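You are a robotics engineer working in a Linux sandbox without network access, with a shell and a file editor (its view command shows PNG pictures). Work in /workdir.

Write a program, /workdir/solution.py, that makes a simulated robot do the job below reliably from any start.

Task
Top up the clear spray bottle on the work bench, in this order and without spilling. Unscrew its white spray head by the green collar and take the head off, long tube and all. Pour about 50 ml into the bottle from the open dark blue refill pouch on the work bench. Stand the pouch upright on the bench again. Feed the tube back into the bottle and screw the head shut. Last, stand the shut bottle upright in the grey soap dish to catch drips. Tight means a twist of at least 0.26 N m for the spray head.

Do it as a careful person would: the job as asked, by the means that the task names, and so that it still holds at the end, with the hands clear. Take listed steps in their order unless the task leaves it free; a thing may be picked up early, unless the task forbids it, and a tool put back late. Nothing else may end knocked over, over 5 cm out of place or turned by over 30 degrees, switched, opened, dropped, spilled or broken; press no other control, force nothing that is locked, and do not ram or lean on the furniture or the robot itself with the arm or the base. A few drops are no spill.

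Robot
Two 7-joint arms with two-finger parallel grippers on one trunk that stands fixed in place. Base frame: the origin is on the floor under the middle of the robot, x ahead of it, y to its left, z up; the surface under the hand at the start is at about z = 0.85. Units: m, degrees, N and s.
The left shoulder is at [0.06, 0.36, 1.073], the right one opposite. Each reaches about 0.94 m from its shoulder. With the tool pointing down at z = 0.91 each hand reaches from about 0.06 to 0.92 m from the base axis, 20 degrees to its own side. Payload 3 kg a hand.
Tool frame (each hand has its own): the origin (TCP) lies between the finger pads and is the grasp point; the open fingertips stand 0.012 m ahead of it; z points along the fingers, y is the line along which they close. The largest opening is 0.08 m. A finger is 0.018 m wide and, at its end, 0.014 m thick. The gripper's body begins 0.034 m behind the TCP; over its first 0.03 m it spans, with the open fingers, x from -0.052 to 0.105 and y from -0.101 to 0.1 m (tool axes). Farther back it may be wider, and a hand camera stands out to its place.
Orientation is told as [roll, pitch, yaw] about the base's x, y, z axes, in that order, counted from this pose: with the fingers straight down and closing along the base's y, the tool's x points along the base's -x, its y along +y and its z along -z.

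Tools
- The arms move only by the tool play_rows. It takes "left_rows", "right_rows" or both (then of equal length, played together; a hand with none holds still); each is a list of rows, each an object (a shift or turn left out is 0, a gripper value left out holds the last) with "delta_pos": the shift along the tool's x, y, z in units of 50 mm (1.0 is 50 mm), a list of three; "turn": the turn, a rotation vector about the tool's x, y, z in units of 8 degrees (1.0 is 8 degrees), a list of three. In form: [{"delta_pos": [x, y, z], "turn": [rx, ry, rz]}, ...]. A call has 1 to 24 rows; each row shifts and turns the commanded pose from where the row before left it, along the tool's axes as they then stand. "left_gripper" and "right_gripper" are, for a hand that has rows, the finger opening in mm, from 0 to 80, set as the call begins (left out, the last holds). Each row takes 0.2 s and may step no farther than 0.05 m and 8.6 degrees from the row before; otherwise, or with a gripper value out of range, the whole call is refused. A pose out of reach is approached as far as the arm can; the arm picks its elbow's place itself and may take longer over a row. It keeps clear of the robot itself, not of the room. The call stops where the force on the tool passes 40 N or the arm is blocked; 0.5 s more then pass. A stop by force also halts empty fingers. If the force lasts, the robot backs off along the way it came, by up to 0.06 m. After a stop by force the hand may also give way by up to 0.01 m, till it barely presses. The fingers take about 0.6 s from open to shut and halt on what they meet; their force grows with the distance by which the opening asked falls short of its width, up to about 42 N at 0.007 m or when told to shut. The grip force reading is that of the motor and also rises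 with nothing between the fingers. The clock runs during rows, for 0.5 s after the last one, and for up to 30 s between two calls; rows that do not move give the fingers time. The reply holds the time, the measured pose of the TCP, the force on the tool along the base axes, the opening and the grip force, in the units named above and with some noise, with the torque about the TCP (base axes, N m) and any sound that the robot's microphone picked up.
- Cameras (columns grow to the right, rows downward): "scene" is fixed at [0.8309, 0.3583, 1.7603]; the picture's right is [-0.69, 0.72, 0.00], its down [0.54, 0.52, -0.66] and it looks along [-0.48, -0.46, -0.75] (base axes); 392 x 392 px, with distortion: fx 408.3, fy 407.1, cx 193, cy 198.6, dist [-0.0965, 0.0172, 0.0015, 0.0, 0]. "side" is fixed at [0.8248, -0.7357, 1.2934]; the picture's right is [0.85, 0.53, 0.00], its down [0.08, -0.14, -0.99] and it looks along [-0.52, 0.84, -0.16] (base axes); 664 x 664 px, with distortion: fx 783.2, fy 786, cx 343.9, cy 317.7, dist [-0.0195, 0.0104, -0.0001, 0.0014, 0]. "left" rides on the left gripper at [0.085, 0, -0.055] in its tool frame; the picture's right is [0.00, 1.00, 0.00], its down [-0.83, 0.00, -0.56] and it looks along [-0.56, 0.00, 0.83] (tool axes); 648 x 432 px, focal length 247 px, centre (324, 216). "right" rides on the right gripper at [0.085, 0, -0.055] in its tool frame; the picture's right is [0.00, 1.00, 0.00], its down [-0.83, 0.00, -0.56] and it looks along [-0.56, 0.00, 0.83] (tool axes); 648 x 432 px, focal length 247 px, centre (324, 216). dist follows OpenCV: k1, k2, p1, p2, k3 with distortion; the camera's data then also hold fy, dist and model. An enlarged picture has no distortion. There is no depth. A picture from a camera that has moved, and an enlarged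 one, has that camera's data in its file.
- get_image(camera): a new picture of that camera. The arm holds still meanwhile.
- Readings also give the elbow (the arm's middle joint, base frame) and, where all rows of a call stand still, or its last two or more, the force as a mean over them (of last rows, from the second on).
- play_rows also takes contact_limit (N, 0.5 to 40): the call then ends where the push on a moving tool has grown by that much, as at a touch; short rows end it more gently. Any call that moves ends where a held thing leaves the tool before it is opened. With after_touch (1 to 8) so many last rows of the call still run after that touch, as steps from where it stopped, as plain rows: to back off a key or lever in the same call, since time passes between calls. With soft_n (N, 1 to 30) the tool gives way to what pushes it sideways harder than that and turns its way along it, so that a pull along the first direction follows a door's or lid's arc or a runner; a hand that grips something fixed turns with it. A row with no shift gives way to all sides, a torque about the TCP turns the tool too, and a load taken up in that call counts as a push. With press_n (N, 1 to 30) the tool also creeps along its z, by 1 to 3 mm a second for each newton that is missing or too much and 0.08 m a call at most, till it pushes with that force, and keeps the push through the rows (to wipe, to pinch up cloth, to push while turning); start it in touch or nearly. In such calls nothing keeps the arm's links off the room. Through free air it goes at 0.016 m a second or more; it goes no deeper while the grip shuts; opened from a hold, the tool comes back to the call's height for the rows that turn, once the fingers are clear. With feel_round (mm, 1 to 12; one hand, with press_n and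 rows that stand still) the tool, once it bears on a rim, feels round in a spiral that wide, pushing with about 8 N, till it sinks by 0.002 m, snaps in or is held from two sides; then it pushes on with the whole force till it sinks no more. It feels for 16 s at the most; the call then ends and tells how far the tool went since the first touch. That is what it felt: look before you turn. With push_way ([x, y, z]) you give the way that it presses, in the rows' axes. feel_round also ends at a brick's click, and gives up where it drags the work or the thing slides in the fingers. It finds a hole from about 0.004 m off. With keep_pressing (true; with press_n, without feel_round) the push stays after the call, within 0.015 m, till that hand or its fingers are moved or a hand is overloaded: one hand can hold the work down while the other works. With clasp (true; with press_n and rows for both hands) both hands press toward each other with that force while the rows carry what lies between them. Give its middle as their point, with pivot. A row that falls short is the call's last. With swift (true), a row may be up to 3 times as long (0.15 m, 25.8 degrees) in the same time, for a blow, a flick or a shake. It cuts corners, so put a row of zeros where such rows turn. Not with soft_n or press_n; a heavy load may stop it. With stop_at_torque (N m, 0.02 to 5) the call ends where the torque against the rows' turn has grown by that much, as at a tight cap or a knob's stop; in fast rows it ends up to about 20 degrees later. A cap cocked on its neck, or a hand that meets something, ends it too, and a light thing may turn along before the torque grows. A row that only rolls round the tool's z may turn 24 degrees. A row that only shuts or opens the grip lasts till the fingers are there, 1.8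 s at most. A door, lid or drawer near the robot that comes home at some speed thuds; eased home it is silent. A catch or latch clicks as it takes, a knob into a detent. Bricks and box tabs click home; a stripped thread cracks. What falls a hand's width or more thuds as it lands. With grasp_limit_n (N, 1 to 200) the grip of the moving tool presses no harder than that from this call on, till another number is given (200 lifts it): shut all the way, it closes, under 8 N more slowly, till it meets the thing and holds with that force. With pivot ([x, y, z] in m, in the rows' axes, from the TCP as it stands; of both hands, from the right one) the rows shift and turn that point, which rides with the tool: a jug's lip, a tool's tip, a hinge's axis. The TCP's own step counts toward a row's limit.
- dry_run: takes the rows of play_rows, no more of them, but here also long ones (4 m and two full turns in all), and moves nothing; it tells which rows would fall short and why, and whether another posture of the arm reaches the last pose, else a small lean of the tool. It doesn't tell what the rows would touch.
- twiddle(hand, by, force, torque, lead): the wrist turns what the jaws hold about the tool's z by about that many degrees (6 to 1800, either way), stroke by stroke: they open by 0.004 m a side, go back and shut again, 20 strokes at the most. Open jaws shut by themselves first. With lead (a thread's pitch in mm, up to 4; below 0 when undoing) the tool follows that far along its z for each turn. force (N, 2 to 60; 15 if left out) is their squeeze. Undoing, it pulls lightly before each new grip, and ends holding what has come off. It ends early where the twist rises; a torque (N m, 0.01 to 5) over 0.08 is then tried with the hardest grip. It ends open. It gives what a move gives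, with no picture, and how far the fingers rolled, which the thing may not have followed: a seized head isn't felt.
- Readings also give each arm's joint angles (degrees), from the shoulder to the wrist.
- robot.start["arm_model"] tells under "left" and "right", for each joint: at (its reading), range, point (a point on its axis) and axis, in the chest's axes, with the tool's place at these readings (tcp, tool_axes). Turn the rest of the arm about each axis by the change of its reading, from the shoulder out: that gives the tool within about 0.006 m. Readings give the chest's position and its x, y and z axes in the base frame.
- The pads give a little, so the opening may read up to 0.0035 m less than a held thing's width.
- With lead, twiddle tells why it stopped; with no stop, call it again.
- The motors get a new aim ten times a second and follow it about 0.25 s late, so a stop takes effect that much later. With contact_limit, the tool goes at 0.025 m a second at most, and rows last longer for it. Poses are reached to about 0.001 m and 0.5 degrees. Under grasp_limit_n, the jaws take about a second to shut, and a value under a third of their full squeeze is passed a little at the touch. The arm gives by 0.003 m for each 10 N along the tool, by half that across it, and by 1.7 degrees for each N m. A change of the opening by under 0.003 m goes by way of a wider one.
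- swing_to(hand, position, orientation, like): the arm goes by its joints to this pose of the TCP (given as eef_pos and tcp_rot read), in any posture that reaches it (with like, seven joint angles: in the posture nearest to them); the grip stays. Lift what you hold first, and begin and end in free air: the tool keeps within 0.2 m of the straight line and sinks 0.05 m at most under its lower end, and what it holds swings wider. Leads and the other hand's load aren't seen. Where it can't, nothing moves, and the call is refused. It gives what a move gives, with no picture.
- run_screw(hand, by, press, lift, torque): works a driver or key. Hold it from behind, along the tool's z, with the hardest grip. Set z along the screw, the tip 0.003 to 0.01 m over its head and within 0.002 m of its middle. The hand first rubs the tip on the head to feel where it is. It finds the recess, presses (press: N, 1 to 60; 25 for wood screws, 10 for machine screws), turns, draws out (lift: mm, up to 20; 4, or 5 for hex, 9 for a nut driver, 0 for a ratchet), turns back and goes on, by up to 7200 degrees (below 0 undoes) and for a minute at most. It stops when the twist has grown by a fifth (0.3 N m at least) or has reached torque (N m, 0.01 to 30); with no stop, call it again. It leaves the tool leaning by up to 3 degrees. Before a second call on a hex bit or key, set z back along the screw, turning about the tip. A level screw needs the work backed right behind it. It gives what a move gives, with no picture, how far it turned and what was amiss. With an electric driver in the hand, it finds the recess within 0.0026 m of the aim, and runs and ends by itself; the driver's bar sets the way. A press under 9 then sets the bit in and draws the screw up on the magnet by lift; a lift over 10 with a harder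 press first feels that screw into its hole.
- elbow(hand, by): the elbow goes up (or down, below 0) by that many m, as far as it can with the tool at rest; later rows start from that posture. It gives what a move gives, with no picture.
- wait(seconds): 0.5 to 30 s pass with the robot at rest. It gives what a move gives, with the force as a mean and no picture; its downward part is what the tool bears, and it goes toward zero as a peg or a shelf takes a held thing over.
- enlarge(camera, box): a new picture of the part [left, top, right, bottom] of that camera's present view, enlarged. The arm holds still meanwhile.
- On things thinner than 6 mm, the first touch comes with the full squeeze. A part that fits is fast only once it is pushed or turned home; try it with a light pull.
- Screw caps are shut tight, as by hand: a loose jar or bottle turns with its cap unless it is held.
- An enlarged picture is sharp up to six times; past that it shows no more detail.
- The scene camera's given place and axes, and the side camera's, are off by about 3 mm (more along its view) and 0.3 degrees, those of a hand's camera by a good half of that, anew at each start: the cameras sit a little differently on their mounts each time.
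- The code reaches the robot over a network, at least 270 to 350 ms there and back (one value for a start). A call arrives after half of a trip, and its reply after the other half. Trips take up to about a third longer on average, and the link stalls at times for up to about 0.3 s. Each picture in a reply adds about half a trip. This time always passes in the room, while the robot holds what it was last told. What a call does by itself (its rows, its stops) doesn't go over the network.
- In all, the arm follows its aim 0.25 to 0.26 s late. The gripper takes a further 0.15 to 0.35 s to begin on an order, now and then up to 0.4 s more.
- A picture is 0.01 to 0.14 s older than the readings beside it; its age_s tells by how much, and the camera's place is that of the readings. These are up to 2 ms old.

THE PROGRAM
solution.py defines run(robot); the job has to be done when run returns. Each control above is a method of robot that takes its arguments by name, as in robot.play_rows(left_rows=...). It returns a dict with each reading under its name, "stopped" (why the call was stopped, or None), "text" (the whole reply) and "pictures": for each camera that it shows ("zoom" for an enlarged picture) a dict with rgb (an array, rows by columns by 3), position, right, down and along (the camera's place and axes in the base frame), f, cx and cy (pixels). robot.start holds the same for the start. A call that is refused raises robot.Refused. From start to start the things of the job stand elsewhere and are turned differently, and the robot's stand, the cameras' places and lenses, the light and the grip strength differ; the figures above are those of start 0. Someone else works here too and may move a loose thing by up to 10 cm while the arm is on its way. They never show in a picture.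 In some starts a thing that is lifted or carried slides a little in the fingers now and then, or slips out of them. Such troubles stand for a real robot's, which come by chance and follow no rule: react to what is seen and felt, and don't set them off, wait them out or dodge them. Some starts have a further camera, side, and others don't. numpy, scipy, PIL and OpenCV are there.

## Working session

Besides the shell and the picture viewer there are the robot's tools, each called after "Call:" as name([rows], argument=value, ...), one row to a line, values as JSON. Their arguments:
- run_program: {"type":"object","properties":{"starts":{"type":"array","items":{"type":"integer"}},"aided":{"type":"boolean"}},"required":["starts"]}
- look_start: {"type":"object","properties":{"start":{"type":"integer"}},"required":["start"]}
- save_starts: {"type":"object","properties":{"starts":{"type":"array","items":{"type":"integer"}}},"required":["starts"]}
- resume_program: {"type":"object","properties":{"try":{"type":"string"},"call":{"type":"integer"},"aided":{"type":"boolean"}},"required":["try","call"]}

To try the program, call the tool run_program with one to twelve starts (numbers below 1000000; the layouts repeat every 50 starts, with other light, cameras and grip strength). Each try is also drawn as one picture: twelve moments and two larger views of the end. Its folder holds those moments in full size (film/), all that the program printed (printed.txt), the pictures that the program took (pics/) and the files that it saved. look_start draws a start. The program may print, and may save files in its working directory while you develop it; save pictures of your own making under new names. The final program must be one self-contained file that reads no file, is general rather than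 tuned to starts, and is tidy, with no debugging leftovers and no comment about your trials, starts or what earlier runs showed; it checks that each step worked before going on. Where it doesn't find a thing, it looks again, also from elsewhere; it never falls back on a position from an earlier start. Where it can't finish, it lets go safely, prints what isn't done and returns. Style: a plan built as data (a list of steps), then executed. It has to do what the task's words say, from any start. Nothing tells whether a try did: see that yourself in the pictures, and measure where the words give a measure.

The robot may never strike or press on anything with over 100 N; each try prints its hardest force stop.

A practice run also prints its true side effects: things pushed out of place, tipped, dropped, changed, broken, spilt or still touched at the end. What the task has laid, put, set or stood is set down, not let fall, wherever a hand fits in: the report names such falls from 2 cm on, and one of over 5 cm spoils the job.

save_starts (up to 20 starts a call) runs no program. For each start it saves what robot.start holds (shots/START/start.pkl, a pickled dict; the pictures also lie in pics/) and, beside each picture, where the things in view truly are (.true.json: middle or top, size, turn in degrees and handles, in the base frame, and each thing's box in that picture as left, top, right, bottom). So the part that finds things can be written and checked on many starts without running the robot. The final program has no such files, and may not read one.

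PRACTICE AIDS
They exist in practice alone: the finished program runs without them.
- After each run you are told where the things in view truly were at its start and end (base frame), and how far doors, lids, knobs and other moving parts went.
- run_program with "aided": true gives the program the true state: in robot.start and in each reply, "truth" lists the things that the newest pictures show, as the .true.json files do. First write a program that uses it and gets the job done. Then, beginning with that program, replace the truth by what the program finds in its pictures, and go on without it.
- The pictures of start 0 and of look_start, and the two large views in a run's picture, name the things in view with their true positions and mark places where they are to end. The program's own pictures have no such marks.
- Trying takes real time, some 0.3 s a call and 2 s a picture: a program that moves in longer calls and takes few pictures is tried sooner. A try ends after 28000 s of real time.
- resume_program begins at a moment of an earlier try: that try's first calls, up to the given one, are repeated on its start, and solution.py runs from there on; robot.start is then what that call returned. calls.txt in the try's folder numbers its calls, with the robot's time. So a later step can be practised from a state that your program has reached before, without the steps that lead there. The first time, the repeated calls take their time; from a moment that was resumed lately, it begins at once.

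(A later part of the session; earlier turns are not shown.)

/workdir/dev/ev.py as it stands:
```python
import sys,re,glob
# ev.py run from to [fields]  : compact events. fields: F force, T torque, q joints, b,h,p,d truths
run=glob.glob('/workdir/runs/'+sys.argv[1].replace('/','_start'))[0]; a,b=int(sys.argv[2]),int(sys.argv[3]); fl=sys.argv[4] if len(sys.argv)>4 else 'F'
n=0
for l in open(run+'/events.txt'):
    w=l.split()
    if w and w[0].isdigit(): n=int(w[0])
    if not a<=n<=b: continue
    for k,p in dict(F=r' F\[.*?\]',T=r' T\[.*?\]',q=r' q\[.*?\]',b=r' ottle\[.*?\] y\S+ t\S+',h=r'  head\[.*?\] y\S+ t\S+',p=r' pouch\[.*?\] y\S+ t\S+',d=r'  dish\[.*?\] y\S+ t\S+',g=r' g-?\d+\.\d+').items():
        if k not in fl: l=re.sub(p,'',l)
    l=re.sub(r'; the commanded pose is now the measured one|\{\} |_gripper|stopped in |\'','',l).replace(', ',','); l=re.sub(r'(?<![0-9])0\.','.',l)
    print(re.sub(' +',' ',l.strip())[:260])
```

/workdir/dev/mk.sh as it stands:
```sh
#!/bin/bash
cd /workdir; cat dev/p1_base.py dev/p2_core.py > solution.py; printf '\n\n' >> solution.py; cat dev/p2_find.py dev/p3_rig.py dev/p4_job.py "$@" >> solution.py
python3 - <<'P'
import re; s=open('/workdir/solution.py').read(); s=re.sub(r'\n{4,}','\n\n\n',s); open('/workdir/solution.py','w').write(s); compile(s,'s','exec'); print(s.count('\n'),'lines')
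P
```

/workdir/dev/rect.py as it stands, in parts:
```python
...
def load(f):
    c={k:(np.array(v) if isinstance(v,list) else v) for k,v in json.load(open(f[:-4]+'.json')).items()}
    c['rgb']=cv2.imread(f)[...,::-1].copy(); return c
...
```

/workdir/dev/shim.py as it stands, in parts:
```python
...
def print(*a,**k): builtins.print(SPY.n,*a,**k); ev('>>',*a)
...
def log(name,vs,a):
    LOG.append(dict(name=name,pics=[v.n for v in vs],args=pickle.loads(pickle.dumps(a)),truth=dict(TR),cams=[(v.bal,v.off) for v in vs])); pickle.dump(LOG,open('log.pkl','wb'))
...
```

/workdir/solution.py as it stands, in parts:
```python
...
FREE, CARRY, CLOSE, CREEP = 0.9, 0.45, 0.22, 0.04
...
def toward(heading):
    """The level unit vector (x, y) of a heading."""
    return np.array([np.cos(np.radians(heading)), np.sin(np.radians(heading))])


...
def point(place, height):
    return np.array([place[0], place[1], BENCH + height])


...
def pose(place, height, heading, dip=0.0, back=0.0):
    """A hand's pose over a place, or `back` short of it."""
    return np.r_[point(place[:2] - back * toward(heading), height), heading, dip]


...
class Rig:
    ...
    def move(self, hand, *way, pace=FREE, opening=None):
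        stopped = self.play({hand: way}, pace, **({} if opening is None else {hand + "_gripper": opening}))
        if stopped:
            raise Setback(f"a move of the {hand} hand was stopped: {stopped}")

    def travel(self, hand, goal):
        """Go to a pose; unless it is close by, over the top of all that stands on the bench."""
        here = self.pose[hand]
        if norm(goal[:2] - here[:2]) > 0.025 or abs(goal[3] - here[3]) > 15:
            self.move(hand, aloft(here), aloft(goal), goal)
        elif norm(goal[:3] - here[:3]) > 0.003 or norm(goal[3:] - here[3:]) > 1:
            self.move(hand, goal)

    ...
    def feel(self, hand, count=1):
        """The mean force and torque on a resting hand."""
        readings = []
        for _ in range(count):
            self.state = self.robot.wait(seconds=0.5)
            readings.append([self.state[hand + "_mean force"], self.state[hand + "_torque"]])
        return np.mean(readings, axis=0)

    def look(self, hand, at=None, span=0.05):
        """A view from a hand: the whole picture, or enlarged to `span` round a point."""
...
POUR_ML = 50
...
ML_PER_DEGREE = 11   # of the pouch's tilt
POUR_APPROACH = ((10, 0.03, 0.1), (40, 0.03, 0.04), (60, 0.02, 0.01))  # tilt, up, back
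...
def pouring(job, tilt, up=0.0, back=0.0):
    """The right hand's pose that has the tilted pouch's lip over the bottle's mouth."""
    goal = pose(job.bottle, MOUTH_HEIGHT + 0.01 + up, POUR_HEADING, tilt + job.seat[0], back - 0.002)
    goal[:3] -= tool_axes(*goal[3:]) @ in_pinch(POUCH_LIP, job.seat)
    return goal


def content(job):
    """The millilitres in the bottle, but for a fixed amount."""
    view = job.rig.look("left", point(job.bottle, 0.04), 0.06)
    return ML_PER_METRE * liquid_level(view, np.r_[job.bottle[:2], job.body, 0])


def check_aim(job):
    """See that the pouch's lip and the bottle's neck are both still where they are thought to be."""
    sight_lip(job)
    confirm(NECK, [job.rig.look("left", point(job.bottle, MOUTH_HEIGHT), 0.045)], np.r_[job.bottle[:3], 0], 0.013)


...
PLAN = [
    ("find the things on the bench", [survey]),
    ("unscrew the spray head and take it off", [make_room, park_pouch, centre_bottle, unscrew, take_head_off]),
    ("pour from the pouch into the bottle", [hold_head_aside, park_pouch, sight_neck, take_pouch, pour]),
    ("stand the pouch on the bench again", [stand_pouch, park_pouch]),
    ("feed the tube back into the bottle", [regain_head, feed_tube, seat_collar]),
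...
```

View /workdir/tmp/a.png

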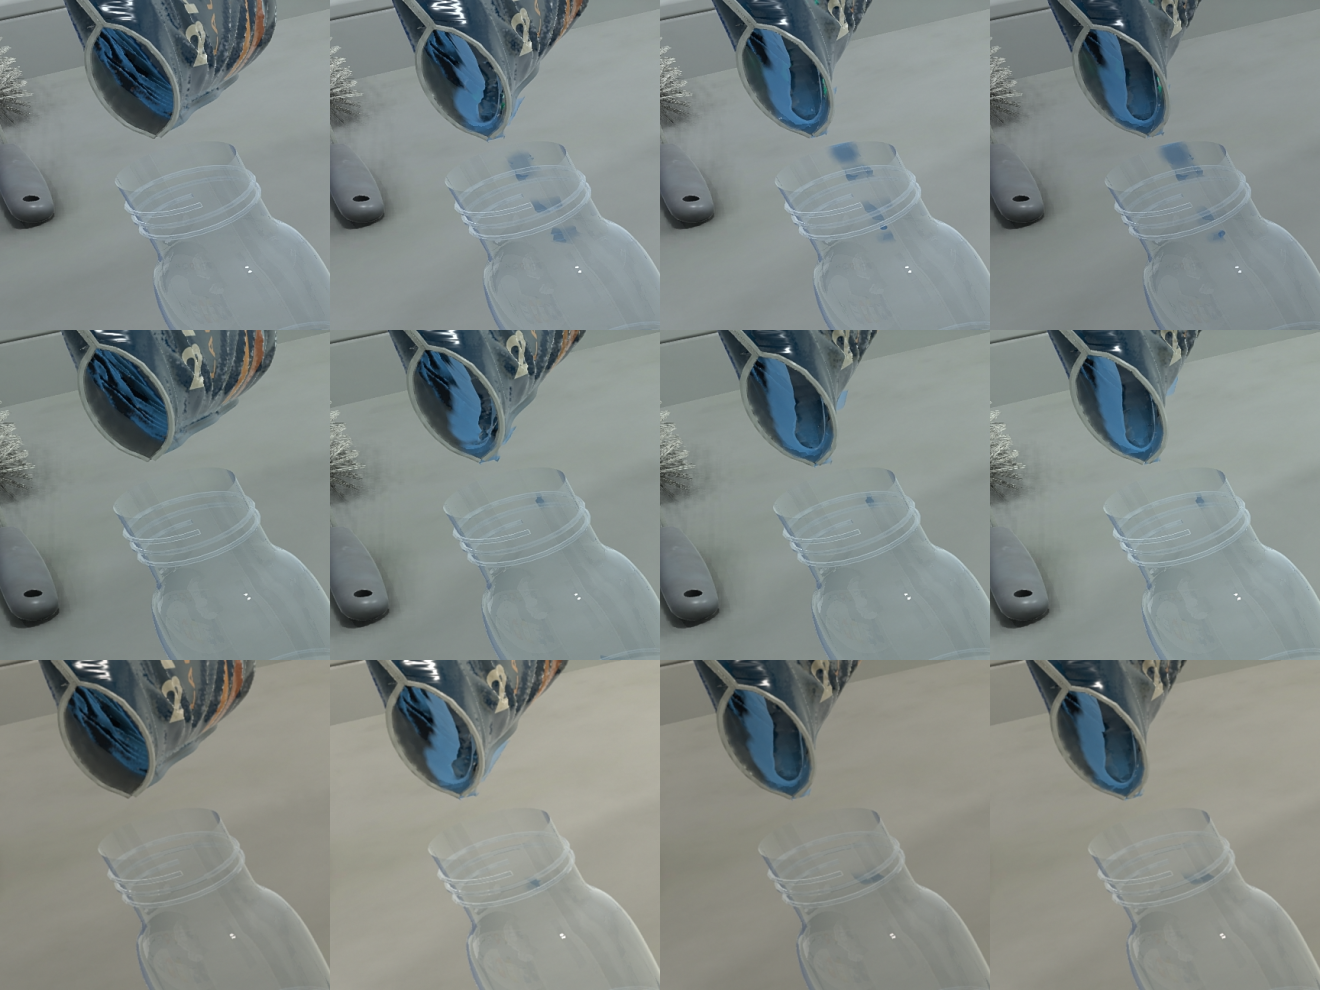

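```bash
cd /workdir; cp solution.py dev/final_037.py; cat > tmp/exp.py <<'P'


import random
VAR=random.SystemRandom().choice('ACD')
def pour_v(job):
    rig=job.rig
    SIP,job.tilt,back,pace,n=dict(A=(10,80,6,0.1,2),C=(16,85,8,0.12,2),D=(17,87,10,0.25,5))[VAR]
    before=content(job)-job.poured; log=[]
    rig.move("right", *[pouring(job, *stage) for stage in POUR_APPROACH], pace=CLOSE)
    check_aim(job)
    rig.move("right", pouring(job, 72), pace=CLOSE)
    while job.poured < POUR_ML - (2 if VAR=='A' else 3):
        check_aim(job)
        share = np.clip((POUR_ML - job.poured) / SIP, 0.45, 1)
        rig.move("right", *[pouring(job, job.tilt - less) for less in (back,0,*(0.5,0)*n,back)], pace=pace / share)
        rig.feel("right", 2)
        sip = content(job) - before - job.poured
        job.poured += sip; log.append(f'{job.tilt:.1f}:{sip:.0f}')
        job.tilt += np.clip((sip + 2.5 * (SIP - sip / share)) / ML_PER_DEGREE, -1, (2 if VAR=='A' else 3) * share)
    rig.move("right", pouring(job, 70), pace=CLOSE)
    rig.feel("right", 4); print(VAR,*log)
def photo(job):
    job.rig.travel('right',pose(job.bottle,0.3,80,45,back=0.17))
    v=job.rig.look('right',point(job.bottle[:2]-0.06*toward(80),0),0.06)
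    cv2.imwrite(f'drips_{VAR}.png',np.uint8(np.clip(v.rgb[...,::-1]*125,0,255)))
PLAN[2][1][-1]=pour_v; PLAN[4:]=[('photo',[photo])]
P
dev/mk.sh dev/shim.py tmp/exp.py
```

```text
1486 lines
```

Call:
run_program(starts=[1502,1509,1513,1537,1552,1559,1563,1587,1602,1609,1613,1637], aided=true)

```text
start 1502: the program ran to its end; ended at 399 s after 182 calls; force stops 0; side effects: spray bench/cap is still touched; picture: runs/038_start1502/film.png
truly, at the start (base frame, m): spray bottle middle [0.48, 0.004, 0.969], turned -90.0 degrees; open refill pouch middle [0.434, -0.334, 0.975], turned -132.0 degrees; bench top top [0.635, -0.07, 0.85], turned -90.0 degrees; soap dish middle [0.694, -0.021, 0.862], turned 116.0 degrees; spray nozzle middle [0.48, -0.044, 1.12], turned to 90.0 degrees (shut 0.0, open 90.0); spray head middle [0.48, 0.004, 0.999], turned -90.0 degrees; trigger middle [0.48, -0.029, 1.088], turned to -0.0 degrees (shut 0.0, open 19.0); clay mask jar middle [0.92, -0.24, 1.367], turned -80.0 degrees
truly, at the end (base frame, m): spray bottle middle [0.447, 0.047, 0.969], turned -88.0 degrees; open refill pouch middle [0.399, -0.418, 0.975], turned 80.0 degrees; bench top top [0.635, -0.07, 0.85], turned -90.0 degrees; soap dish middle [0.694, -0.021, 0.862], turned 116.0 degrees; spray head middle [0.411, 0.307, 1.051], turned -91.0 degrees; trigger middle [0.41, 0.274, 1.14], turned to -0.0 degrees (shut 0.0, open 19.0); spray nozzle middle [0.41, 0.259, 1.171], turned to 90.0 degrees (shut 0.0, open 90.0); scouring sponge middle [0.61, 0.3, 0.865]; measuring jug middle [0.69, -0.366, 0.922], turned -120.0 degrees
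truly, parts that move: spray nozzle turns from 0 (shut) to 90 (open) degrees: 90 at the start, 90 to 90 on the way, 90 at the end; trigger turns from 0 (shut) to 19 (open) degrees: -0 at the start, -0 to -0 on the way, -0 at the end; right bench drawer slides from 0 (shut) to 340 (open) mm: 0 at the start, 0 to 0 on the way, 0 at the end
170 D 87.0:7 89.9:16 91.7:19 92.9:9
182 Done: poured about 50 ml.

start 1509: the program ran to its end; ended at 396 s after 183 calls; force stops 0; side effects: spray bench/cap is still touched; picture: runs/038_start1509/film.png
truly, at the start (base frame, m): spray bottle middle [0.409, 0.15, 0.969], turned -90.0 degrees; open refill pouch middle [0.345, -0.146, 0.975], turned 81.0 degrees; bench top top [0.635, 0.03, 0.85], turned -90.0 degrees; soap dish middle [0.51, 0.009, 0.862], turned 86.0 degrees; spray nozzle middle [0.409, 0.102, 1.12], turned to 90.0 degrees (shut 0.0, open 90.0); trigger middle [0.409, 0.116, 1.088], turned to -0.0 degrees (shut 0.0, open 19.0); spray head middle [0.409, 0.149, 0.999], turned -90.0 degrees; measuring jug middle [0.62, -0.22, 0.922], turned -120.0 degrees
truly, at the end (base frame, m): spray bottle middle [0.448, 0.128, 0.969], turned -89.0 degrees; open refill pouch middle [0.391, -0.336, 0.975], turned 80.0 degrees; bench top top [0.635, 0.03, 0.85], turned -90.0 degrees; soap dish middle [0.51, 0.009, 0.862], turned 86.0 degrees; spray head middle [0.45, 0.427, 1.064], turned -78.0 degrees; trigger middle [0.415, 0.357, 1.117], turned to -0.0 degrees (shut 0.0, open 19.0); spray nozzle middle [0.403, 0.33, 1.135], turned to 90.0 degrees (shut 0.0, open 90.0); scouring sponge middle [0.61, 0.4, 0.865]; measuring jug middle [0.62, -0.22, 0.922], turned -120.0 degrees; funnel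 middle [0.729, 0.32, 0.912], turned -90.0 degrees; vial cap middle [0.749, 0.1, 0.904], turned -90.0 degrees; middle bench drawer middle [0.471, 0.03, 0.712], slid to 0.0 (shut 0.0, open 0.34)
truly, parts that move: spray nozzle turns from 0 (shut) to 90 (open) degrees: 90 at the start, 90 to 90 on the way, 90 at the end; trigger turns from 0 (shut) to 19 (open) degrees: -0 at the start, -0 to -0 on the way, -0 at the end; middle bench drawer slides from 0 (shut) to 340 (open) mm: 0 at the start, 0 to 0 on the way, 0 at the end; right bench drawer slides from 0 (shut) to 340 (open) mm: 0 at the start, 0 to 0 on the way, 0 at the end
171 D 87.0:6 90.0:17 91.6:19 92.8:9
183 Done: poured about 51 ml.

start 1513: the program ran to its end; ended at 454 s after 203 calls; force stops 0; side effects: spray bench/cap is still touched; picture: runs/038_start1513/film.png
truly, at the start (base frame, m): spray bottle middle [0.43, 0.086, 0.969], turned -90.0 degrees; open refill pouch middle [0.358, -0.127, 0.975], turned -78.0 degrees; bench top top [0.585, 0.03, 0.85], turned -90.0 degrees; soap dish middle [0.597, 0.266, 0.862], turned -109.0 degrees; spray nozzle middle [0.43, 0.038, 1.12], turned to 90.0 degrees (shut 0.0, open 90.0); spray head middle [0.43, 0.085, 0.999], turned -90.0 degrees; trigger middle [0.43, 0.052, 1.088], turned to -0.0 degrees (shut 0.0, open 19.0); junior shampoo bottle middle [0.87, 0.22, 1.439], turned -80.0 degrees; soda crystals tub middle [0.87, 0.38, 1.405], turned -89.0 degrees; lid middle [0.87, 0.38, 1.466], turned -89.0 degrees; shower gel bottle middle [0.87, 0.11, 1.43], turned -98.0 degrees; junior shampoo bottle flip lid middle [0.87, 0.22, 1.542], turned to -0.0 degrees (shut 0.0, open 150.0)
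truly, at the end (base frame, m): spray bottle middle [0.452, 0.075, 0.969], turned -91.0 degrees; open refill pouch middle [0.393, -0.406, 0.975], turned 80.0 degrees; bench top top [0.585, 0.03, 0.85], turned -90.0 degrees; soap dish middle [0.597, 0.266, 0.862], turned -109.0 degrees; spray head middle [0.413, 0.333, 1.049], turned -102.0 degrees; trigger middle [0.407, 0.302, 1.139], turned to -0.0 degrees (shut 0.0, open 19.0); spray nozzle middle [0.404, 0.288, 1.17], turned to 90.0 degrees (shut 0.0, open 90.0); scouring sponge middle [0.56, 0.4, 0.865]; measuring jug middle [0.64, -0.285, 0.922], turned -120.0 degrees; funnel middle [0.75, 0.256, 0.912], turned -90.0 degrees; vial cap middle [0.77, 0.036, 0.904], turned -90.0 degrees
truly, parts that move: spray nozzle turns from 0 (shut) to 90 (open) degrees: 90 at the start, 90 to 90 on the way, 90 at the end; trigger turns from 0 (shut) to 19 (open) degrees: -0 at the start, -0 to -0 on the way, -0 at the end; junior shampoo bottle flip lid turns from 0 (shut) to 150 (open) degrees: -0 at the start, -0 to -0 on the way, -0 at the end; middle bench drawer slides from 0 (shut) to 340 (open) mm: 0 at the start, 0 to 0 on the way, 0 at the end; right bench drawer slides from 0 (shut) to 340 (open) mm: 0 at the start, 0 to 0 on the way, 0 at the end; shower gel bottle flip lid turns from 0 (shut) to 150 (open) degrees: -0 at the start, -0 to -0 on the way, -0 at the end
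191 A 80.0:1 82.0:1 84.0:1 86.0:14 86.4:11 87.1:9 88.1:11
203 Done: poured about 48 ml.

start 1537: the program ran to its end; ended at 411 s after 184 calls; force stops 0; side effects: spray bench/cap is still touched; picture: runs/038_start1537/film.png
truly, at the start (base frame, m): spray bottle middle [0.36, 0.1, 0.969], turned -90.0 degrees; open refill pouch middle [0.531, 0.011, 0.975], turned 41.0 degrees; bench top top [0.585, -0.02, 0.85], turned -90.0 degrees; soap dish middle [0.437, 0.359, 0.862], turned -36.0 degrees; spray nozzle middle [0.36, 0.052, 1.12], turned to 90.0 degrees (shut 0.0, open 90.0); trigger middle [0.36, 0.066, 1.088], turned to -0.0 degrees (shut 0.0, open 19.0); spray head middle [0.36, 0.099, 0.999], turned -90.0 degrees
truly, at the end (base frame, m): spray bottle middle [0.451, 0.07, 0.969], turned -90.0 degrees; open refill pouch middle [0.34, -0.398, 0.975], turned 81.0 degrees; bench top top [0.585, -0.02, 0.85], turned -90.0 degrees; soap dish middle [0.437, 0.359, 0.862], turned -36.0 degrees; spray head middle [0.418, 0.333, 1.048], turned -84.0 degrees; trigger middle [0.418, 0.297, 1.136], turned to -0.0 degrees (shut 0.0, open 19.0); spray nozzle middle [0.419, 0.281, 1.167], turned to 90.0 degrees (shut 0.0, open 90.0); scouring sponge middle [0.56, 0.35, 0.865]; measuring jug middle [0.57, -0.27, 0.922], turned -120.0 degrees; funnel middle [0.68, 0.27, 0.912], turned -90.0 degrees; vial cap middle [0.7, 0.05, 0.904], turned -90.0 degrees; oil vial middle [0.7, 0.05, 0.879], turned -90.0 degrees; plastic tumbler middle [0.75, -0.13, 0.896], turned -90.0 degrees; bar of soap middle [0.71, 0.51, 0.865], turned -75.0 degrees
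truly, parts that move: spray nozzle turns from 0 (shut) to 90 (open) degrees: 90 at the start, 90 to 90 on the way, 90 at the end; trigger turns from 0 (shut) to 19 (open) degrees: -0 at the start, -0 to -0 on the way, -0 at the end; middle bench drawer slides from 0 (shut) to 340 (open) mm: 0 at the start, 0 to 0 on the way, 0 at the end; right bench drawer slides from 0 (shut) to 340 (open) mm: 0 at the start, 0 to 0 on the way, 0 at the end
172 C 85.0:7 87.7:14 89.4:13 91.2:18
184 Done: poured about 52 ml.

start 1552: the program ran to its end; ended at 401 s after 183 calls; force stops 0; side effects: spray bench/cap is still touched; picture: runs/038_start1552/film.png
truly, at the start (base frame, m): spray bottle middle [0.48, 0.004, 0.969], turned -90.0 degrees; open refill pouch middle [0.434, -0.334, 0.975], turned -132.0 degrees; bench top top [0.635, -0.07, 0.85], turned -90.0 degrees; soap dish middle [0.694, -0.021, 0.862], turned 116.0 degrees; spray head middle [0.48, 0.003, 0.999], turned -90.0 degrees; spray nozzle middle [0.48, -0.044, 1.12], turned to 90.0 degrees (shut 0.0, open 90.0); trigger middle [0.48, -0.03, 1.088], turned to -0.0 degrees (shut 0.0, open 19.0); clay mask jar middle [0.92, -0.24, 1.367], turned -80.0 degrees; lid middle [0.92, -0.24, 1.39], turned -80.0 degrees
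truly, at the end (base frame, m): spray bottle middle [0.442, 0.056, 0.969], turned -86.0 degrees; open refill pouch middle [0.402, -0.417, 0.975], turned 81.0 degrees; bench top top [0.635, -0.07, 0.85], turned -90.0 degrees; soap dish middle [0.694, -0.021, 0.862], turned 116.0 degrees; spray head middle [0.405, 0.316, 1.05], turned -87.0 degrees; trigger middle [0.407, 0.283, 1.139], turned to -0.0 degrees (shut 0.0, open 19.0); spray nozzle middle [0.408, 0.268, 1.171], turned to 90.0 degrees (shut 0.0, open 90.0); scouring sponge middle [0.61, 0.3, 0.865]; measuring jug middle [0.69, -0.366, 0.922], turned -120.0 degrees; left bench drawer middle [0.472, 0.457, 0.712], slid to 0.0 (shut 0.0, open 0.34); middle bench drawer middle [0.471, -0.07, 0.712], slid to 0.0 (shut 0.0, open 0.34)
truly, parts that move: spray nozzle turns from 0 (shut) to 90 (open) degrees: 90 at the start, 90 to 90 on the way, 90 at the end; trigger turns from 0 (shut) to 19 (open) degrees: -0 at the start, -0 to -0 on the way, -0 at the end; right bench drawer slides from 0 (shut) to 340 (open) mm: 0 at the start, 0 to 0 on the way, 0 at the end; middle bench drawer slides from 0 (shut) to 340 (open) mm: 0 at the start, 0 to 0 on the way, 0 at the end; left bench drawer slides from 0 (shut) to 340 (open) mm: 0 at the start, 0 to 0 on the way, 0 at the end
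171 D 87.0:9 89.7:19 91.0:18 92.4:6
183 Done: poured about 52 ml.

start 1559: the program ran to its end; ended at 390 s after 183 calls; force stops 0; side effects: spray bench/cap is still touched; picture: runs/038_start1559/film.png
truly, at the start (base frame, m): spray bottle middle [0.409, 0.15, 0.969], turned -90.0 degrees; open refill pouch middle [0.345, -0.146, 0.975], turned 81.0 degrees; bench top top [0.635, 0.03, 0.85], turned -90.0 degrees; soap dish middle [0.51, 0.009, 0.862], turned 86.0 degrees; spray head middle [0.409, 0.15, 0.999], turned -90.0 degrees; spray nozzle middle [0.409, 0.102, 1.12], turned to 90.0 degrees (shut 0.0, open 90.0); trigger middle [0.409, 0.117, 1.088], turned to -0.0 degrees (shut 0.0, open 19.0)
truly, at the end (base frame, m): spray bottle middle [0.449, 0.13, 0.969], turned -88.0 degrees; open refill pouch middle [0.381, -0.338, 0.975], turned 81.0 degrees; bench top top [0.635, 0.03, 0.85], turned -90.0 degrees; soap dish middle [0.51, 0.009, 0.862], turned 86.0 degrees; spray head middle [0.409, 0.391, 1.049], turned -89.0 degrees; trigger middle [0.41, 0.358, 1.138], turned to -0.0 degrees (shut 0.0, open 19.0); spray nozzle middle [0.411, 0.344, 1.17], turned to 90.0 degrees (shut 0.0, open 90.0); scouring sponge middle [0.61, 0.4, 0.865]; measuring jug middle [0.62, -0.22, 0.922], turned -120.0 degrees; funnel middle [0.729, 0.32, 0.912], turned -90.0 degrees; vial cap middle [0.749, 0.1, 0.904], turned -90.0 degrees
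truly, parts that move: spray nozzle turns from 0 (shut) to 90 (open) degrees: 90 at the start, 90 to 90 on the way, 90 at the end; trigger turns from 0 (shut) to 19 (open) degrees: -0 at the start, -0 to -0 on the way, -0 at the end; middle bench drawer slides from 0 (shut) to 340 (open) mm: 0 at the start, 0 to 0 on the way, 0 at the end; right bench drawer slides from 0 (shut) to 340 (open) mm: 0 at the start, 0 to 0 on the way, 0 at the end
171 D 87.0:7 89.9:19 91.2:19 92.4:7
183 Done: poured about 52 ml.

start 1563: the program ran to its end; ended at 442 s after 207 calls; force stops 0; side effects: spray bench/cap is still touched; picture: runs/038_start1563/film.png
truly, at the start (base frame, m): spray bottle middle [0.43, 0.086, 0.969], turned -90.0 degrees; open refill pouch middle [0.358, -0.127, 0.975], turned -78.0 degrees; bench top top [0.585, 0.03, 0.85], turned -90.0 degrees; soap dish middle [0.597, 0.266, 0.862], turned -109.0 degrees; spray head middle [0.43, 0.086, 0.999], turned -90.0 degrees; spray nozzle middle [0.43, 0.038, 1.12], turned to 90.0 degrees (shut 0.0, open 90.0); trigger middle [0.43, 0.053, 1.088], turned to -0.0 degrees (shut 0.0, open 19.0); clay mask jar middle [0.87, -0.14, 1.367], turned -80.0 degrees; lid middle [0.87, -0.14, 1.39], turned -80.0 degrees; junior shampoo bottle middle [0.87, 0.22, 1.439], turned -80.0 degrees; mouthwash bottle middle [0.87, -0.01, 1.448], turned -89.0 degrees
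truly, at the end (base frame, m): spray bottle middle [0.442, 0.049, 0.969], turned -87.0 degrees; open refill pouch middle [0.389, -0.412, 0.975], turned 80.0 degrees; bench top top [0.585, 0.03, 0.85], turned -90.0 degrees; soap dish middle [0.597, 0.266, 0.862], turned -109.0 degrees; spray head middle [0.405, 0.312, 1.049], turned -87.0 degrees; trigger middle [0.407, 0.28, 1.138], turned to -0.0 degrees (shut 0.0, open 19.0); spray nozzle middle [0.407, 0.265, 1.17], turned to 90.0 degrees (shut 0.0, open 90.0); scouring sponge middle [0.56, 0.4, 0.865]; measuring jug middle [0.64, -0.285, 0.922], turned -120.0 degrees; funnel middle [0.75, 0.256, 0.912], turned -90.0 degrees
truly, parts that move: spray nozzle turns from 0 (shut) to 90 (open) degrees: 90 at the start, 90 to 90 on the way, 90 at the end; trigger turns from 0 (shut) to 19 (open) degrees: -0 at the start, -0 to -0 on the way, -0 at the end; middle bench drawer slides from 0 (shut) to 340 (open) mm: 0 at the start, 0 to 0 on the way, 0 at the end; right bench drawer slides from 0 (shut) to 340 (open) mm: 0 at the start, 0 to 0 on the way, 0 at the end; shower gel bottle flip lid turns from 0 (shut) to 150 (open) degrees: -0 at the start, -0 to -0 on the way, -0 at the end
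195 A 80.0:-0 82.0:1 84.0:4 85.8:10 86.7:11 87.5:11 88.3:11 89.1:4
207 Done: poured about 51 ml.

start 1587: the program ran to its end; ended at 399 s after 183 calls; force stops 0; side effects: spray bench/cap is still touched; picture: runs/038_start1587/film.png
truly, at the start (base frame, m): spray bottle middle [0.36, 0.1, 0.969], turned -90.0 degrees; open refill pouch middle [0.531, 0.011, 0.975], turned 41.0 degrees; bench top top [0.585, -0.02, 0.85], turned -90.0 degrees; soap dish middle [0.437, 0.359, 0.862], turned -36.0 degrees; spray nozzle middle [0.36, 0.052, 1.12], turned to 90.0 degrees (shut 0.0, open 90.0); trigger middle [0.36, 0.067, 1.088], turned to -0.0 degrees (shut 0.0, open 19.0); spray head middle [0.36, 0.1, 0.999], turned -90.0 degrees; soda crystals tub middle [0.87, 0.33, 1.405], turned -89.0 degrees; lid middle [0.87, 0.33, 1.466], turned -89.0 degrees; lid middle [0.87, 0.5, 1.59], turned -98.0 degrees; measuring jug middle [0.57, -0.27, 0.922], turned -120.0 degrees
truly, at the end (base frame, m): spray bottle middle [0.45, 0.065, 0.969], turned -90.0 degrees; open refill pouch middle [0.341, -0.398, 0.975], turned 81.0 degrees; bench top top [0.585, -0.02, 0.85], turned -90.0 degrees; soap dish middle [0.437, 0.359, 0.862], turned -36.0 degrees; spray head middle [0.412, 0.328, 1.05], turned -92.0 degrees; trigger middle [0.411, 0.295, 1.139], turned to -0.0 degrees (shut 0.0, open 19.0); spray nozzle middle [0.411, 0.281, 1.171], turned to 90.0 degrees (shut 0.0, open 90.0); scouring sponge middle [0.56, 0.35, 0.865]; measuring jug middle [0.57, -0.27, 0.922], turned -120.0 degrees; funnel middle [0.68, 0.27, 0.912], turned -90.0 degrees; vial cap middle [0.7, 0.05, 0.904], turned -90.0 degrees; plastic tumbler middle [0.75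, -0.13, 0.896], turned -90.0 degrees; oil vial middle [0.7, 0.05, 0.879], turned -90.0 degrees
truly, parts that move: spray nozzle turns from 0 (shut) to 90 (open) degrees: 90 at the start, 90 to 90 on the way, 90 at the end; trigger turns from 0 (shut) to 19 (open) degrees: -0 at the start, -0 to -0 on the way, -0 at the end; middle bench drawer slides from 0 (shut) to 340 (open) mm: 0 at the start, 0 to 0 on the way, 0 at the end; right bench drawer slides from 0 (shut) to 340 (open) mm: 0 at the start, 0 to 0 on the way, 0 at the end
171 D 87.0:6 90.0:17 91.5:20 92.6:7
183 Done: poured about 50 ml.

start 1602: the program ran to its end; ended at 420 s after 184 calls; force stops 0; side effects: spray bench/cap is still touched; picture: runs/038_start1602/film.png
truly, at the start (base frame, m): spray bottle middle [0.48, 0.004, 0.969], turned -90.0 degrees; open refill pouch middle [0.434, -0.334, 0.975], turned -132.0 degrees; bench top top [0.635, -0.07, 0.85], turned -90.0 degrees; soap dish middle [0.694, -0.021, 0.862], turned 116.0 degrees; spray nozzle middle [0.48, -0.044, 1.12], turned to 90.0 degrees (shut 0.0, open 90.0); spray head middle [0.48, 0.004, 0.999], turned -90.0 degrees; trigger middle [0.48, -0.029, 1.088], turned to -0.0 degrees (shut 0.0, open 19.0)
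truly, at the end (base frame, m): spray bottle middle [0.45, 0.05, 0.969], turned -90.0 degrees; open refill pouch middle [0.401, -0.418, 0.975], turned 81.0 degrees; bench top top [0.635, -0.07, 0.85], turned -90.0 degrees; soap dish middle [0.694, -0.021, 0.862], turned 116.0 degrees; spray head middle [0.413, 0.31, 1.049], turned -94.0 degrees; trigger middle [0.411, 0.277, 1.138], turned to -0.0 degrees (shut 0.0, open 19.0); spray nozzle middle [0.41, 0.263, 1.17], turned to 90.0 degrees (shut 0.0, open 90.0); scouring sponge middle [0.61, 0.3, 0.865]; measuring jug middle [0.69, -0.366, 0.922], turned -120.0 degrees; middle bench drawer middle [0.471, -0.07, 0.712], slid to 0.0 (shut 0.0, open 0.34)
truly, parts that move: spray nozzle turns from 0 (shut) to 90 (open) degrees: 90 at the start, 90 to 90 on the way, 90 at the end; trigger turns from 0 (shut) to 19 (open) degrees: -0 at the start, -0 to -0 on the way, -0 at the end; right bench drawer slides from 0 (shut) to 340 (open) mm: 0 at the start, 0 to 0 on the way, 0 at the end; middle bench drawer slides from 0 (shut) to 340 (open) mm: 0 at the start, 0 to 0 on the way, 0 at the end
172 C 85.0:7 87.7:13 89.5:21 90.3:7
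184 Done: poured about 48 ml.

start 1609: the program ran to its end; ended at 752 s after 313 calls; force stops 0; side effects: none; picture: runs/038_start1609/film.png
truly, at the start (base frame, m): spray bottle middle [0.409, 0.15, 0.969], turned -90.0 degrees; open refill pouch middle [0.345, -0.146, 0.975], turned 81.0 degrees; bench top top [0.635, 0.03, 0.85], turned -90.0 degrees; soap dish middle [0.51, 0.009, 0.862], turned 86.0 degrees; spray head middle [0.409, 0.15, 0.999], turned -90.0 degrees; spray nozzle middle [0.409, 0.102, 1.12], turned to 90.0 degrees (shut 0.0, open 90.0); trigger middle [0.409, 0.117, 1.088], turned to -0.0 degrees (shut 0.0, open 19.0)
truly, at the end (base frame, m): spray bottle middle [0.447, 0.135, 0.969], turned -87.0 degrees; open refill pouch middle [0.391, -0.329, 0.975], turned 80.0 degrees; bench top top [0.635, 0.03, 0.85], turned -90.0 degrees; soap dish middle [0.51, 0.009, 0.862], turned 86.0 degrees; spray head middle [0.447, 0.134, 1.003], turned -52.0 degrees; spray nozzle middle [0.477, 0.097, 1.124], turned to 90.0 degrees (shut 0.0, open 90.0); trigger middle [0.468, 0.108, 1.092], turned to -0.0 degrees (shut 0.0, open 19.0)
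truly, parts that move: spray nozzle turns from 0 (shut) to 90 (open) degrees: 90 at the start, 90 to 90 on the way, 90 at the end; trigger turns from 0 (shut) to 19 (open) degrees: -0 at the start, -0 to -0 on the way, -0 at the end; middle bench drawer slides from 0 (shut) to 340 (open) mm: 0 at the start, 0 to 0 on the way, 0 at the end; right bench drawer slides from 0 (shut) to 340 (open) mm: 0 at the start, 0 to 0 on the way, 0 at the end
109 Setback: the left hand cannot reach its goal.
154 Setback: the left hand cannot reach its goal.
180 Setback: the left hand cannot reach its goal.
226 Setback: the left hand cannot reach its goal.
246 Setback: a move of the right hand was stopped: stopped in row 15 (right hand): the arm was blocked (forearm on something outside); the commanded pose is now the measured one.
305 Setback: the left hand cannot reach its goal.
305 Not done: unscrew the spray head and take it off; pour from the pouch into the bottle; stand the pouch on the bench again; photo
313 The hands stay where they are: the right hand cannot reach its goal.

start 1613: the program ran to its end; ended at 415 s after 184 calls; force stops 0; side effects: spray bench/cap is still touched; picture: runs/038_start1613/film.png
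truly, at the start (base frame, m): spray bottle middle [0.43, 0.086, 0.969], turned -90.0 degrees; open refill pouch middle [0.358, -0.127, 0.975], turned -78.0 degrees; bench top top [0.585, 0.03, 0.85], turned -90.0 degrees; soap dish middle [0.597, 0.266, 0.862], turned -109.0 degrees; spray nozzle middle [0.43, 0.038, 1.12], turned to 90.0 degrees (shut 0.0, open 90.0); spray head middle [0.43, 0.085, 0.999], turned -90.0 degrees; trigger middle [0.43, 0.052, 1.088], turned to -0.0 degrees (shut 0.0, open 19.0); junior shampoo bottle middle [0.87, 0.22, 1.439], turned -80.0 degrees
truly, at the end (base frame, m): spray bottle middle [0.447, 0.048, 0.969], turned -90.0 degrees; open refill pouch middle [0.393, -0.404, 0.975], turned 80.0 degrees; bench top top [0.585, 0.03, 0.85], turned -90.0 degrees; soap dish middle [0.597, 0.266, 0.862], turned -109.0 degrees; spray head middle [0.41, 0.309, 1.049], turned -100.0 degrees; trigger middle [0.404, 0.276, 1.139], turned to -0.0 degrees (shut 0.0, open 19.0); spray nozzle middle [0.402, 0.262, 1.17], turned to 90.0 degrees (shut 0.0, open 90.0); scouring sponge middle [0.56, 0.4, 0.865]; measuring jug middle [0.64, -0.285, 0.922], turned -120.0 degrees; funnel middle [0.75, 0.256, 0.912], turned -90.0 degrees
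truly, parts that move: spray nozzle turns from 0 (shut) to 90 (open) degrees: 90 at the start, 90 to 90 on the way, 90 at the end; trigger turns from 0 (shut) to 19 (open) degrees: -0 at the start, -0 to -0 on the way, -0 at the end; middle bench drawer slides from 0 (shut) to 340 (open) mm: 0 at the start, 0 to 0 on the way, 0 at the end; right bench drawer slides from 0 (shut) to 340 (open) mm: 0 at the start, 0 to 0 on the way, 0 at the end
172 D 87.0:5 90.0:17 91.6:20 92.8:9
184 Done: poured about 50 ml.

start 1637: the program ran to its end; ended at 451 s after 204 calls; force stops 0; side effects: spray bench/cap is still touched; picture: runs/038_start1637/film.png
truly, at the start (base frame, m): spray bottle middle [0.36, 0.1, 0.969], turned -90.0 degrees; open refill pouch middle [0.531, 0.011, 0.975], turned 41.0 degrees; bench top top [0.585, -0.02, 0.85], turned -90.0 degrees; soap dish middle [0.437, 0.359, 0.862], turned -36.0 degrees; spray nozzle middle [0.36, 0.052, 1.12], turned to 90.0 degrees (shut 0.0, open 90.0); trigger middle [0.36, 0.067, 1.088], turned to -0.0 degrees (shut 0.0, open 19.0); spray head middle [0.36, 0.1, 0.999], turned -90.0 degrees; shower gel bottle middle [0.87, 0.06, 1.43], turned -98.0 degrees; soda crystals tub middle [0.87, 0.33, 1.405], turned -89.0 degrees
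truly, at the end (base frame, m): spray bottle middle [0.447, 0.082, 0.969], turned -89.0 degrees; open refill pouch middle [0.35, -0.388, 0.975], turned 81.0 degrees; bench top top [0.585, -0.02, 0.85], turned -90.0 degrees; soap dish middle [0.437, 0.359, 0.862], turned -36.0 degrees; spray head middle [0.412, 0.344, 1.05], turned -87.0 degrees; trigger middle [0.413, 0.31, 1.139], turned to -0.0 degrees (shut 0.0, open 19.0); spray nozzle middle [0.413, 0.295, 1.171], turned to 90.0 degrees (shut 0.0, open 90.0); scouring sponge middle [0.56, 0.35, 0.865]; measuring jug middle [0.57, -0.27, 0.922], turned -120.0 degrees; funnel middle [0.68, 0.27, 0.912], turned -90.0 degrees; vial cap middle [0.7, 0.05, 0.904], turned -90.0 degrees; oil vial middle [0.7, 0.05, 0.879], turned -90.0 degrees; plastic tumbler middle [0.75, -0.13, 0.896], turned -90.0 degrees; bar of soap middle [0.71, 0.51, 0.865], turned -75.0 degrees; left bench drawer middle [0.421, 0.507, 0.712], slid to 0.0 (shut 0.0, open 0.34)
truly, parts that move: spray nozzle turns from 0 (shut) to 90 (open) degrees: 90 at the start, 90 to 90 on the way, 90 at the end; trigger turns from 0 (shut) to 19 (open) degrees: -0 at the start, -0 to -0 on the way, -0 at the end; middle bench drawer slides from 0 (shut) to 340 (open) mm: 0 at the start, 0 to 0 on the way, 0 at the end; right bench drawer slides from 0 (shut) to 340 (open) mm: 0 at the start, 0 to 0 on the way, 0 at the end; left bench drawer slides from 0 (shut) to 340 (open) mm: 0 at the start, 0 to 0 on the way, 0 at the end
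16 Setback: a move of the right hand was stopped: stopped in row 9 (right hand): the held thing left the tool; the commanded pose is now the measured one.
192 C 85.0:7 87.6:12 89.6:20 90.5:11
204 Done: poured about 50 ml.
```

```bash
cd /workdir; cp dev/final_037.py solution.py; cat > tmp/dr.py <<'P'
import cv2,numpy as np,glob,sys
F=sorted(glob.glob('/workdir/runs/'+sys.argv[1]+'/drips_*.png'),key=lambda f:f[-5]); ims=[]
for f in F:
    im=cv2.resize(cv2.imread(f),(360,240),interpolation=cv2.INTER_AREA); cv2.putText(im,f[-5]+' '+f.split('start')[1][:4],(3,16),0,0.6,(0,255,255),2); ims.append(im)
ims+=[0*ims[0]]*(-len(ims)%4)
cv2.imwrite('/workdir/tmp/a.png',np.vstack([np.hstack(ims[i:i+4]) for i in range(0,len(ims),4)]))
P
python3 tmp/dr.py '038*'
```

```text
(no output)
```

View /workdir/tmp/a.png

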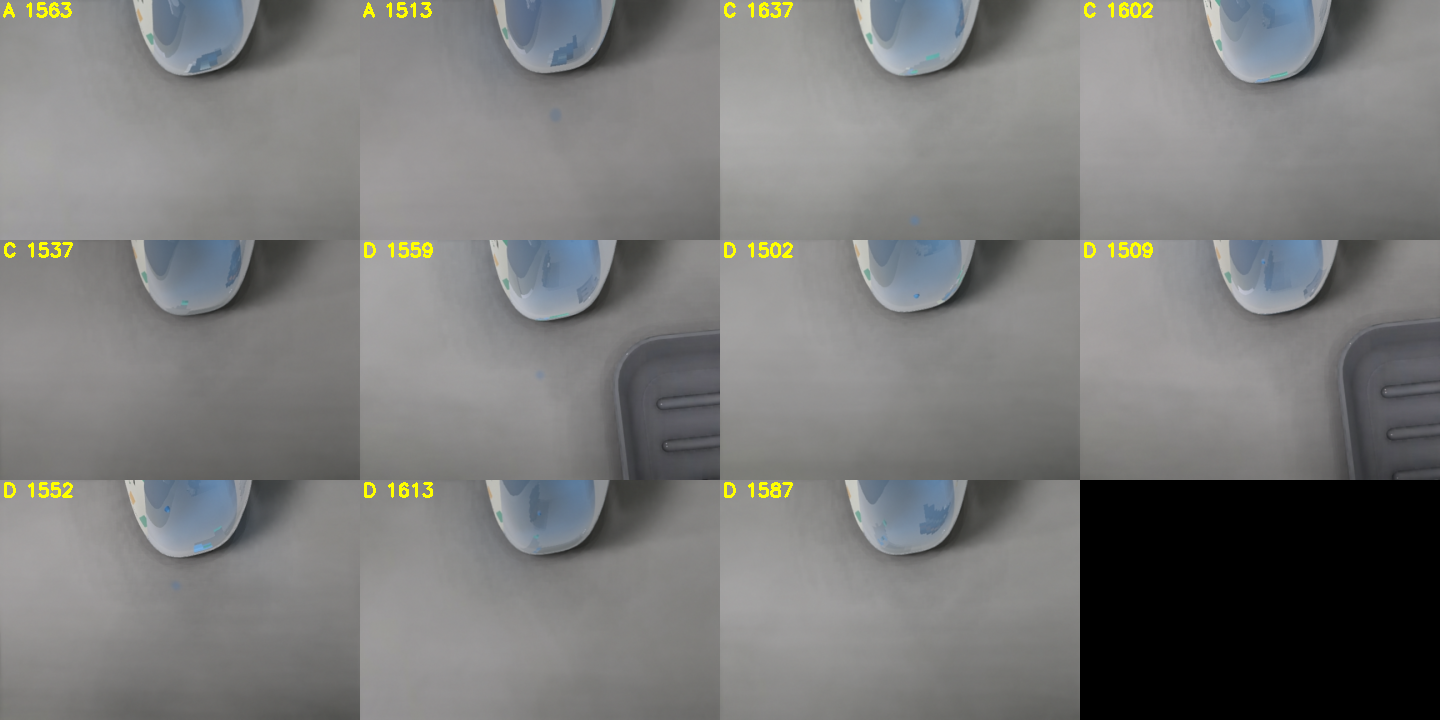

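```bash
cd /workdir; python3 dev/ev.py 038/1609 100 111 qFT | cut -c1-230; for n in 154 180 226 245 246 305; do python3 dev/ev.py 038/1609 $n $n qF | head -1 | cut -c1-230; done; echo; python3 dev/ev.py 038/1559 100 110 q | cut -c1-200; python3 - <<'P'
import pickle
d=pickle.load(open('/workdir/shots/0/start.pkl','rb')); m=d['arm_model']['left']
print([j['range'] for j in (m['joints'] if isinstance(m,dict) else m)])
P
```

```text
100 213.8 L [.5039,.1948,1.0804] F[.0,.5,-.2] T[-.03,-.01,-.01] w.0802 q[124,-44,-115,110,35,103,58] |
101 215.4 {hand: left,by: .0950000000000002} L [.5039,.1944,1.081] F[-.1,-.2,.6] T[.0,.0,-.02] w.0802 q[144,-29,-141,107,47,114,47] |
SEE collar [15] [.4493,.1375,549.9026,.0024] .47 err [.3,1.5] 1
103 219.1 {left: 48} L [.4479,.1381,1.0819] F[.3,.5,.7] T[.02,.03,-.01] w.0482 q[137,-23,-128,120,50,106,46] |
104 220.7 {left: 0,grasp_limit_n: 200} L [.4487,.138,1.0824] F[1.1,-.8,.8] T[-.02,-.02,-.01] w.0327 q[137,-23,-128,120,51,106,46] |
105 226.2 {stop_at_torque: .8} L [.4477,.1368,1.0832] F[-2.0,-1.1,7.6] T[-.14,.3,-.05] w.0324 q[151,41,-130,168,144,77,48] R [.4405,.1225,.9604] F[2.7,.0,-1.2] T[.19,-.09,.04] w.0498 q[2,23,46,137,163,60,-8] |
106 228.7 {left: 48,grasp_limit_n: 200} L [.4473,.1372,1.0833] F[-.1,.4,-.2] T[.01,-.02,-.03] w.0487 q[151,41,-130,169,144,77,48] |
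107 230.2 L [.4484,.1372,1.0843] F[-.2,.0,.5] T[.0,-.01,.02] w.0487 q[151,42,-130,168,143,77,48] |
108 wait L F[.09,-.04,.02] T[-.02,.01,.02] R F[-.38,.05,3.46] T[.02,.02,.03]
109 233.2 L [.4231,.1757,1.083] F[-1.0,.8,.2] T[.0,.01,-.01] w.0487 q[163,41,-150,174,133,74,44] |
>> Setback: the left hand cannot reach its goal.
110 236.0 R [.4478,.1203,.9604] F[-.6,-.5,.5] T[-.09,.0,.0] w.0498 q[-2,28,41,129,117,60,16] |
111 237.7 {right: 80,grasp_limit_n: 200} R [.4478,.1204,.9604] F[.0,.3,.8] T[.03,.03,.0] w.08 q[-2,28,41,129,117,60,16] |
154 347.0 L [.4235,.1735,1.0843] F[-.8,.7,-.2] w.0474 q[163,40,-150,174,134,74,44] |
180 418.0 L [.4111,.2077,1.0859] F[-.4,-.1,1.0] w.0795 q[163,38,-164,174,114,80,43] |
226 533.1 L [.4227,.1727,1.0856] F[.4,-.8,.4] w.0473 q[164,41,-149,174,134,74,44] |
245 586.4 L [.4422,.223,1.0864] F[.2,.6,.4] w.0794 q[89,37,-107,150,96,131,38] |
246 590.3 R [.4394,.0638,1.1005] F[.0,.0,-.3] w.08 q[-46,87,103,141,54,-8,47] STOP row 15 (right hand): the arm was blocked (forearm on something outside) {the right forearm leant on something,up to 43 N: ,stops so far: 1} |
305 728.5 L [.424,.1789,1.0853] F[.4,.0,-1.2] w.0487 q[163,40,-151,174,132,75,43] {stops so far: 1} |

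100 209.6 {hand: left,by: .061900000000000066} L [.5046,.1867,1.0812] w.0799 q[19,26,-24,105,61,131,36] |
SEE collar [15] [.4478,.1316,549.939,.0024] .45 err [-.2,.6] 0
102 213.0 {left: 48} L [.4479,.1309,1.0812] w.0482 q[25,16,-22,118,63,122,36] |
103 214.4 {left: 0,grasp_limit_n: 200} L [.448,.1308,1.0813] w.0323 q[25,16,-22,118,63,122,36] |
104 219.8 {stop_at_torque: .8} L [.4478,.1309,1.0824] w.0323 q[29,-26,-10,164,135,55,25] R [.4392,.1156,.96] w.0498 q[5,20,42,138,163,61,-6] |
105 221.4 {left: 48,grasp_limit_n: 200} L [.4479,.1309,1.0812] w.0481 q[29,-26,-10,164,135,55,24] |
106 222.8 L [.4479,.1313,1.0848] w.0481 q[29,-27,-10,164,135,54,25] |
107 wait L R
108 226.2 L [.4023,.1969,1.0813] w.0481 q[40,-48,-34,174,118,42,24] |
109 229.0 R [.4494,.1126,.9601] w.0498 q[1,26,37,130,117,62,18] |
110 231.8 L [.4685,.2094,1.0824] w.0481 q[64,10,-75,135,76,114,37] |
SEE collar [16] [.4482,.1309,659.939,.0034] .48 err [-.8,.9] 0Traceback (most recent call last):
  File "<stdin>", line 3, in <module>
KeyError: 'joints'
```

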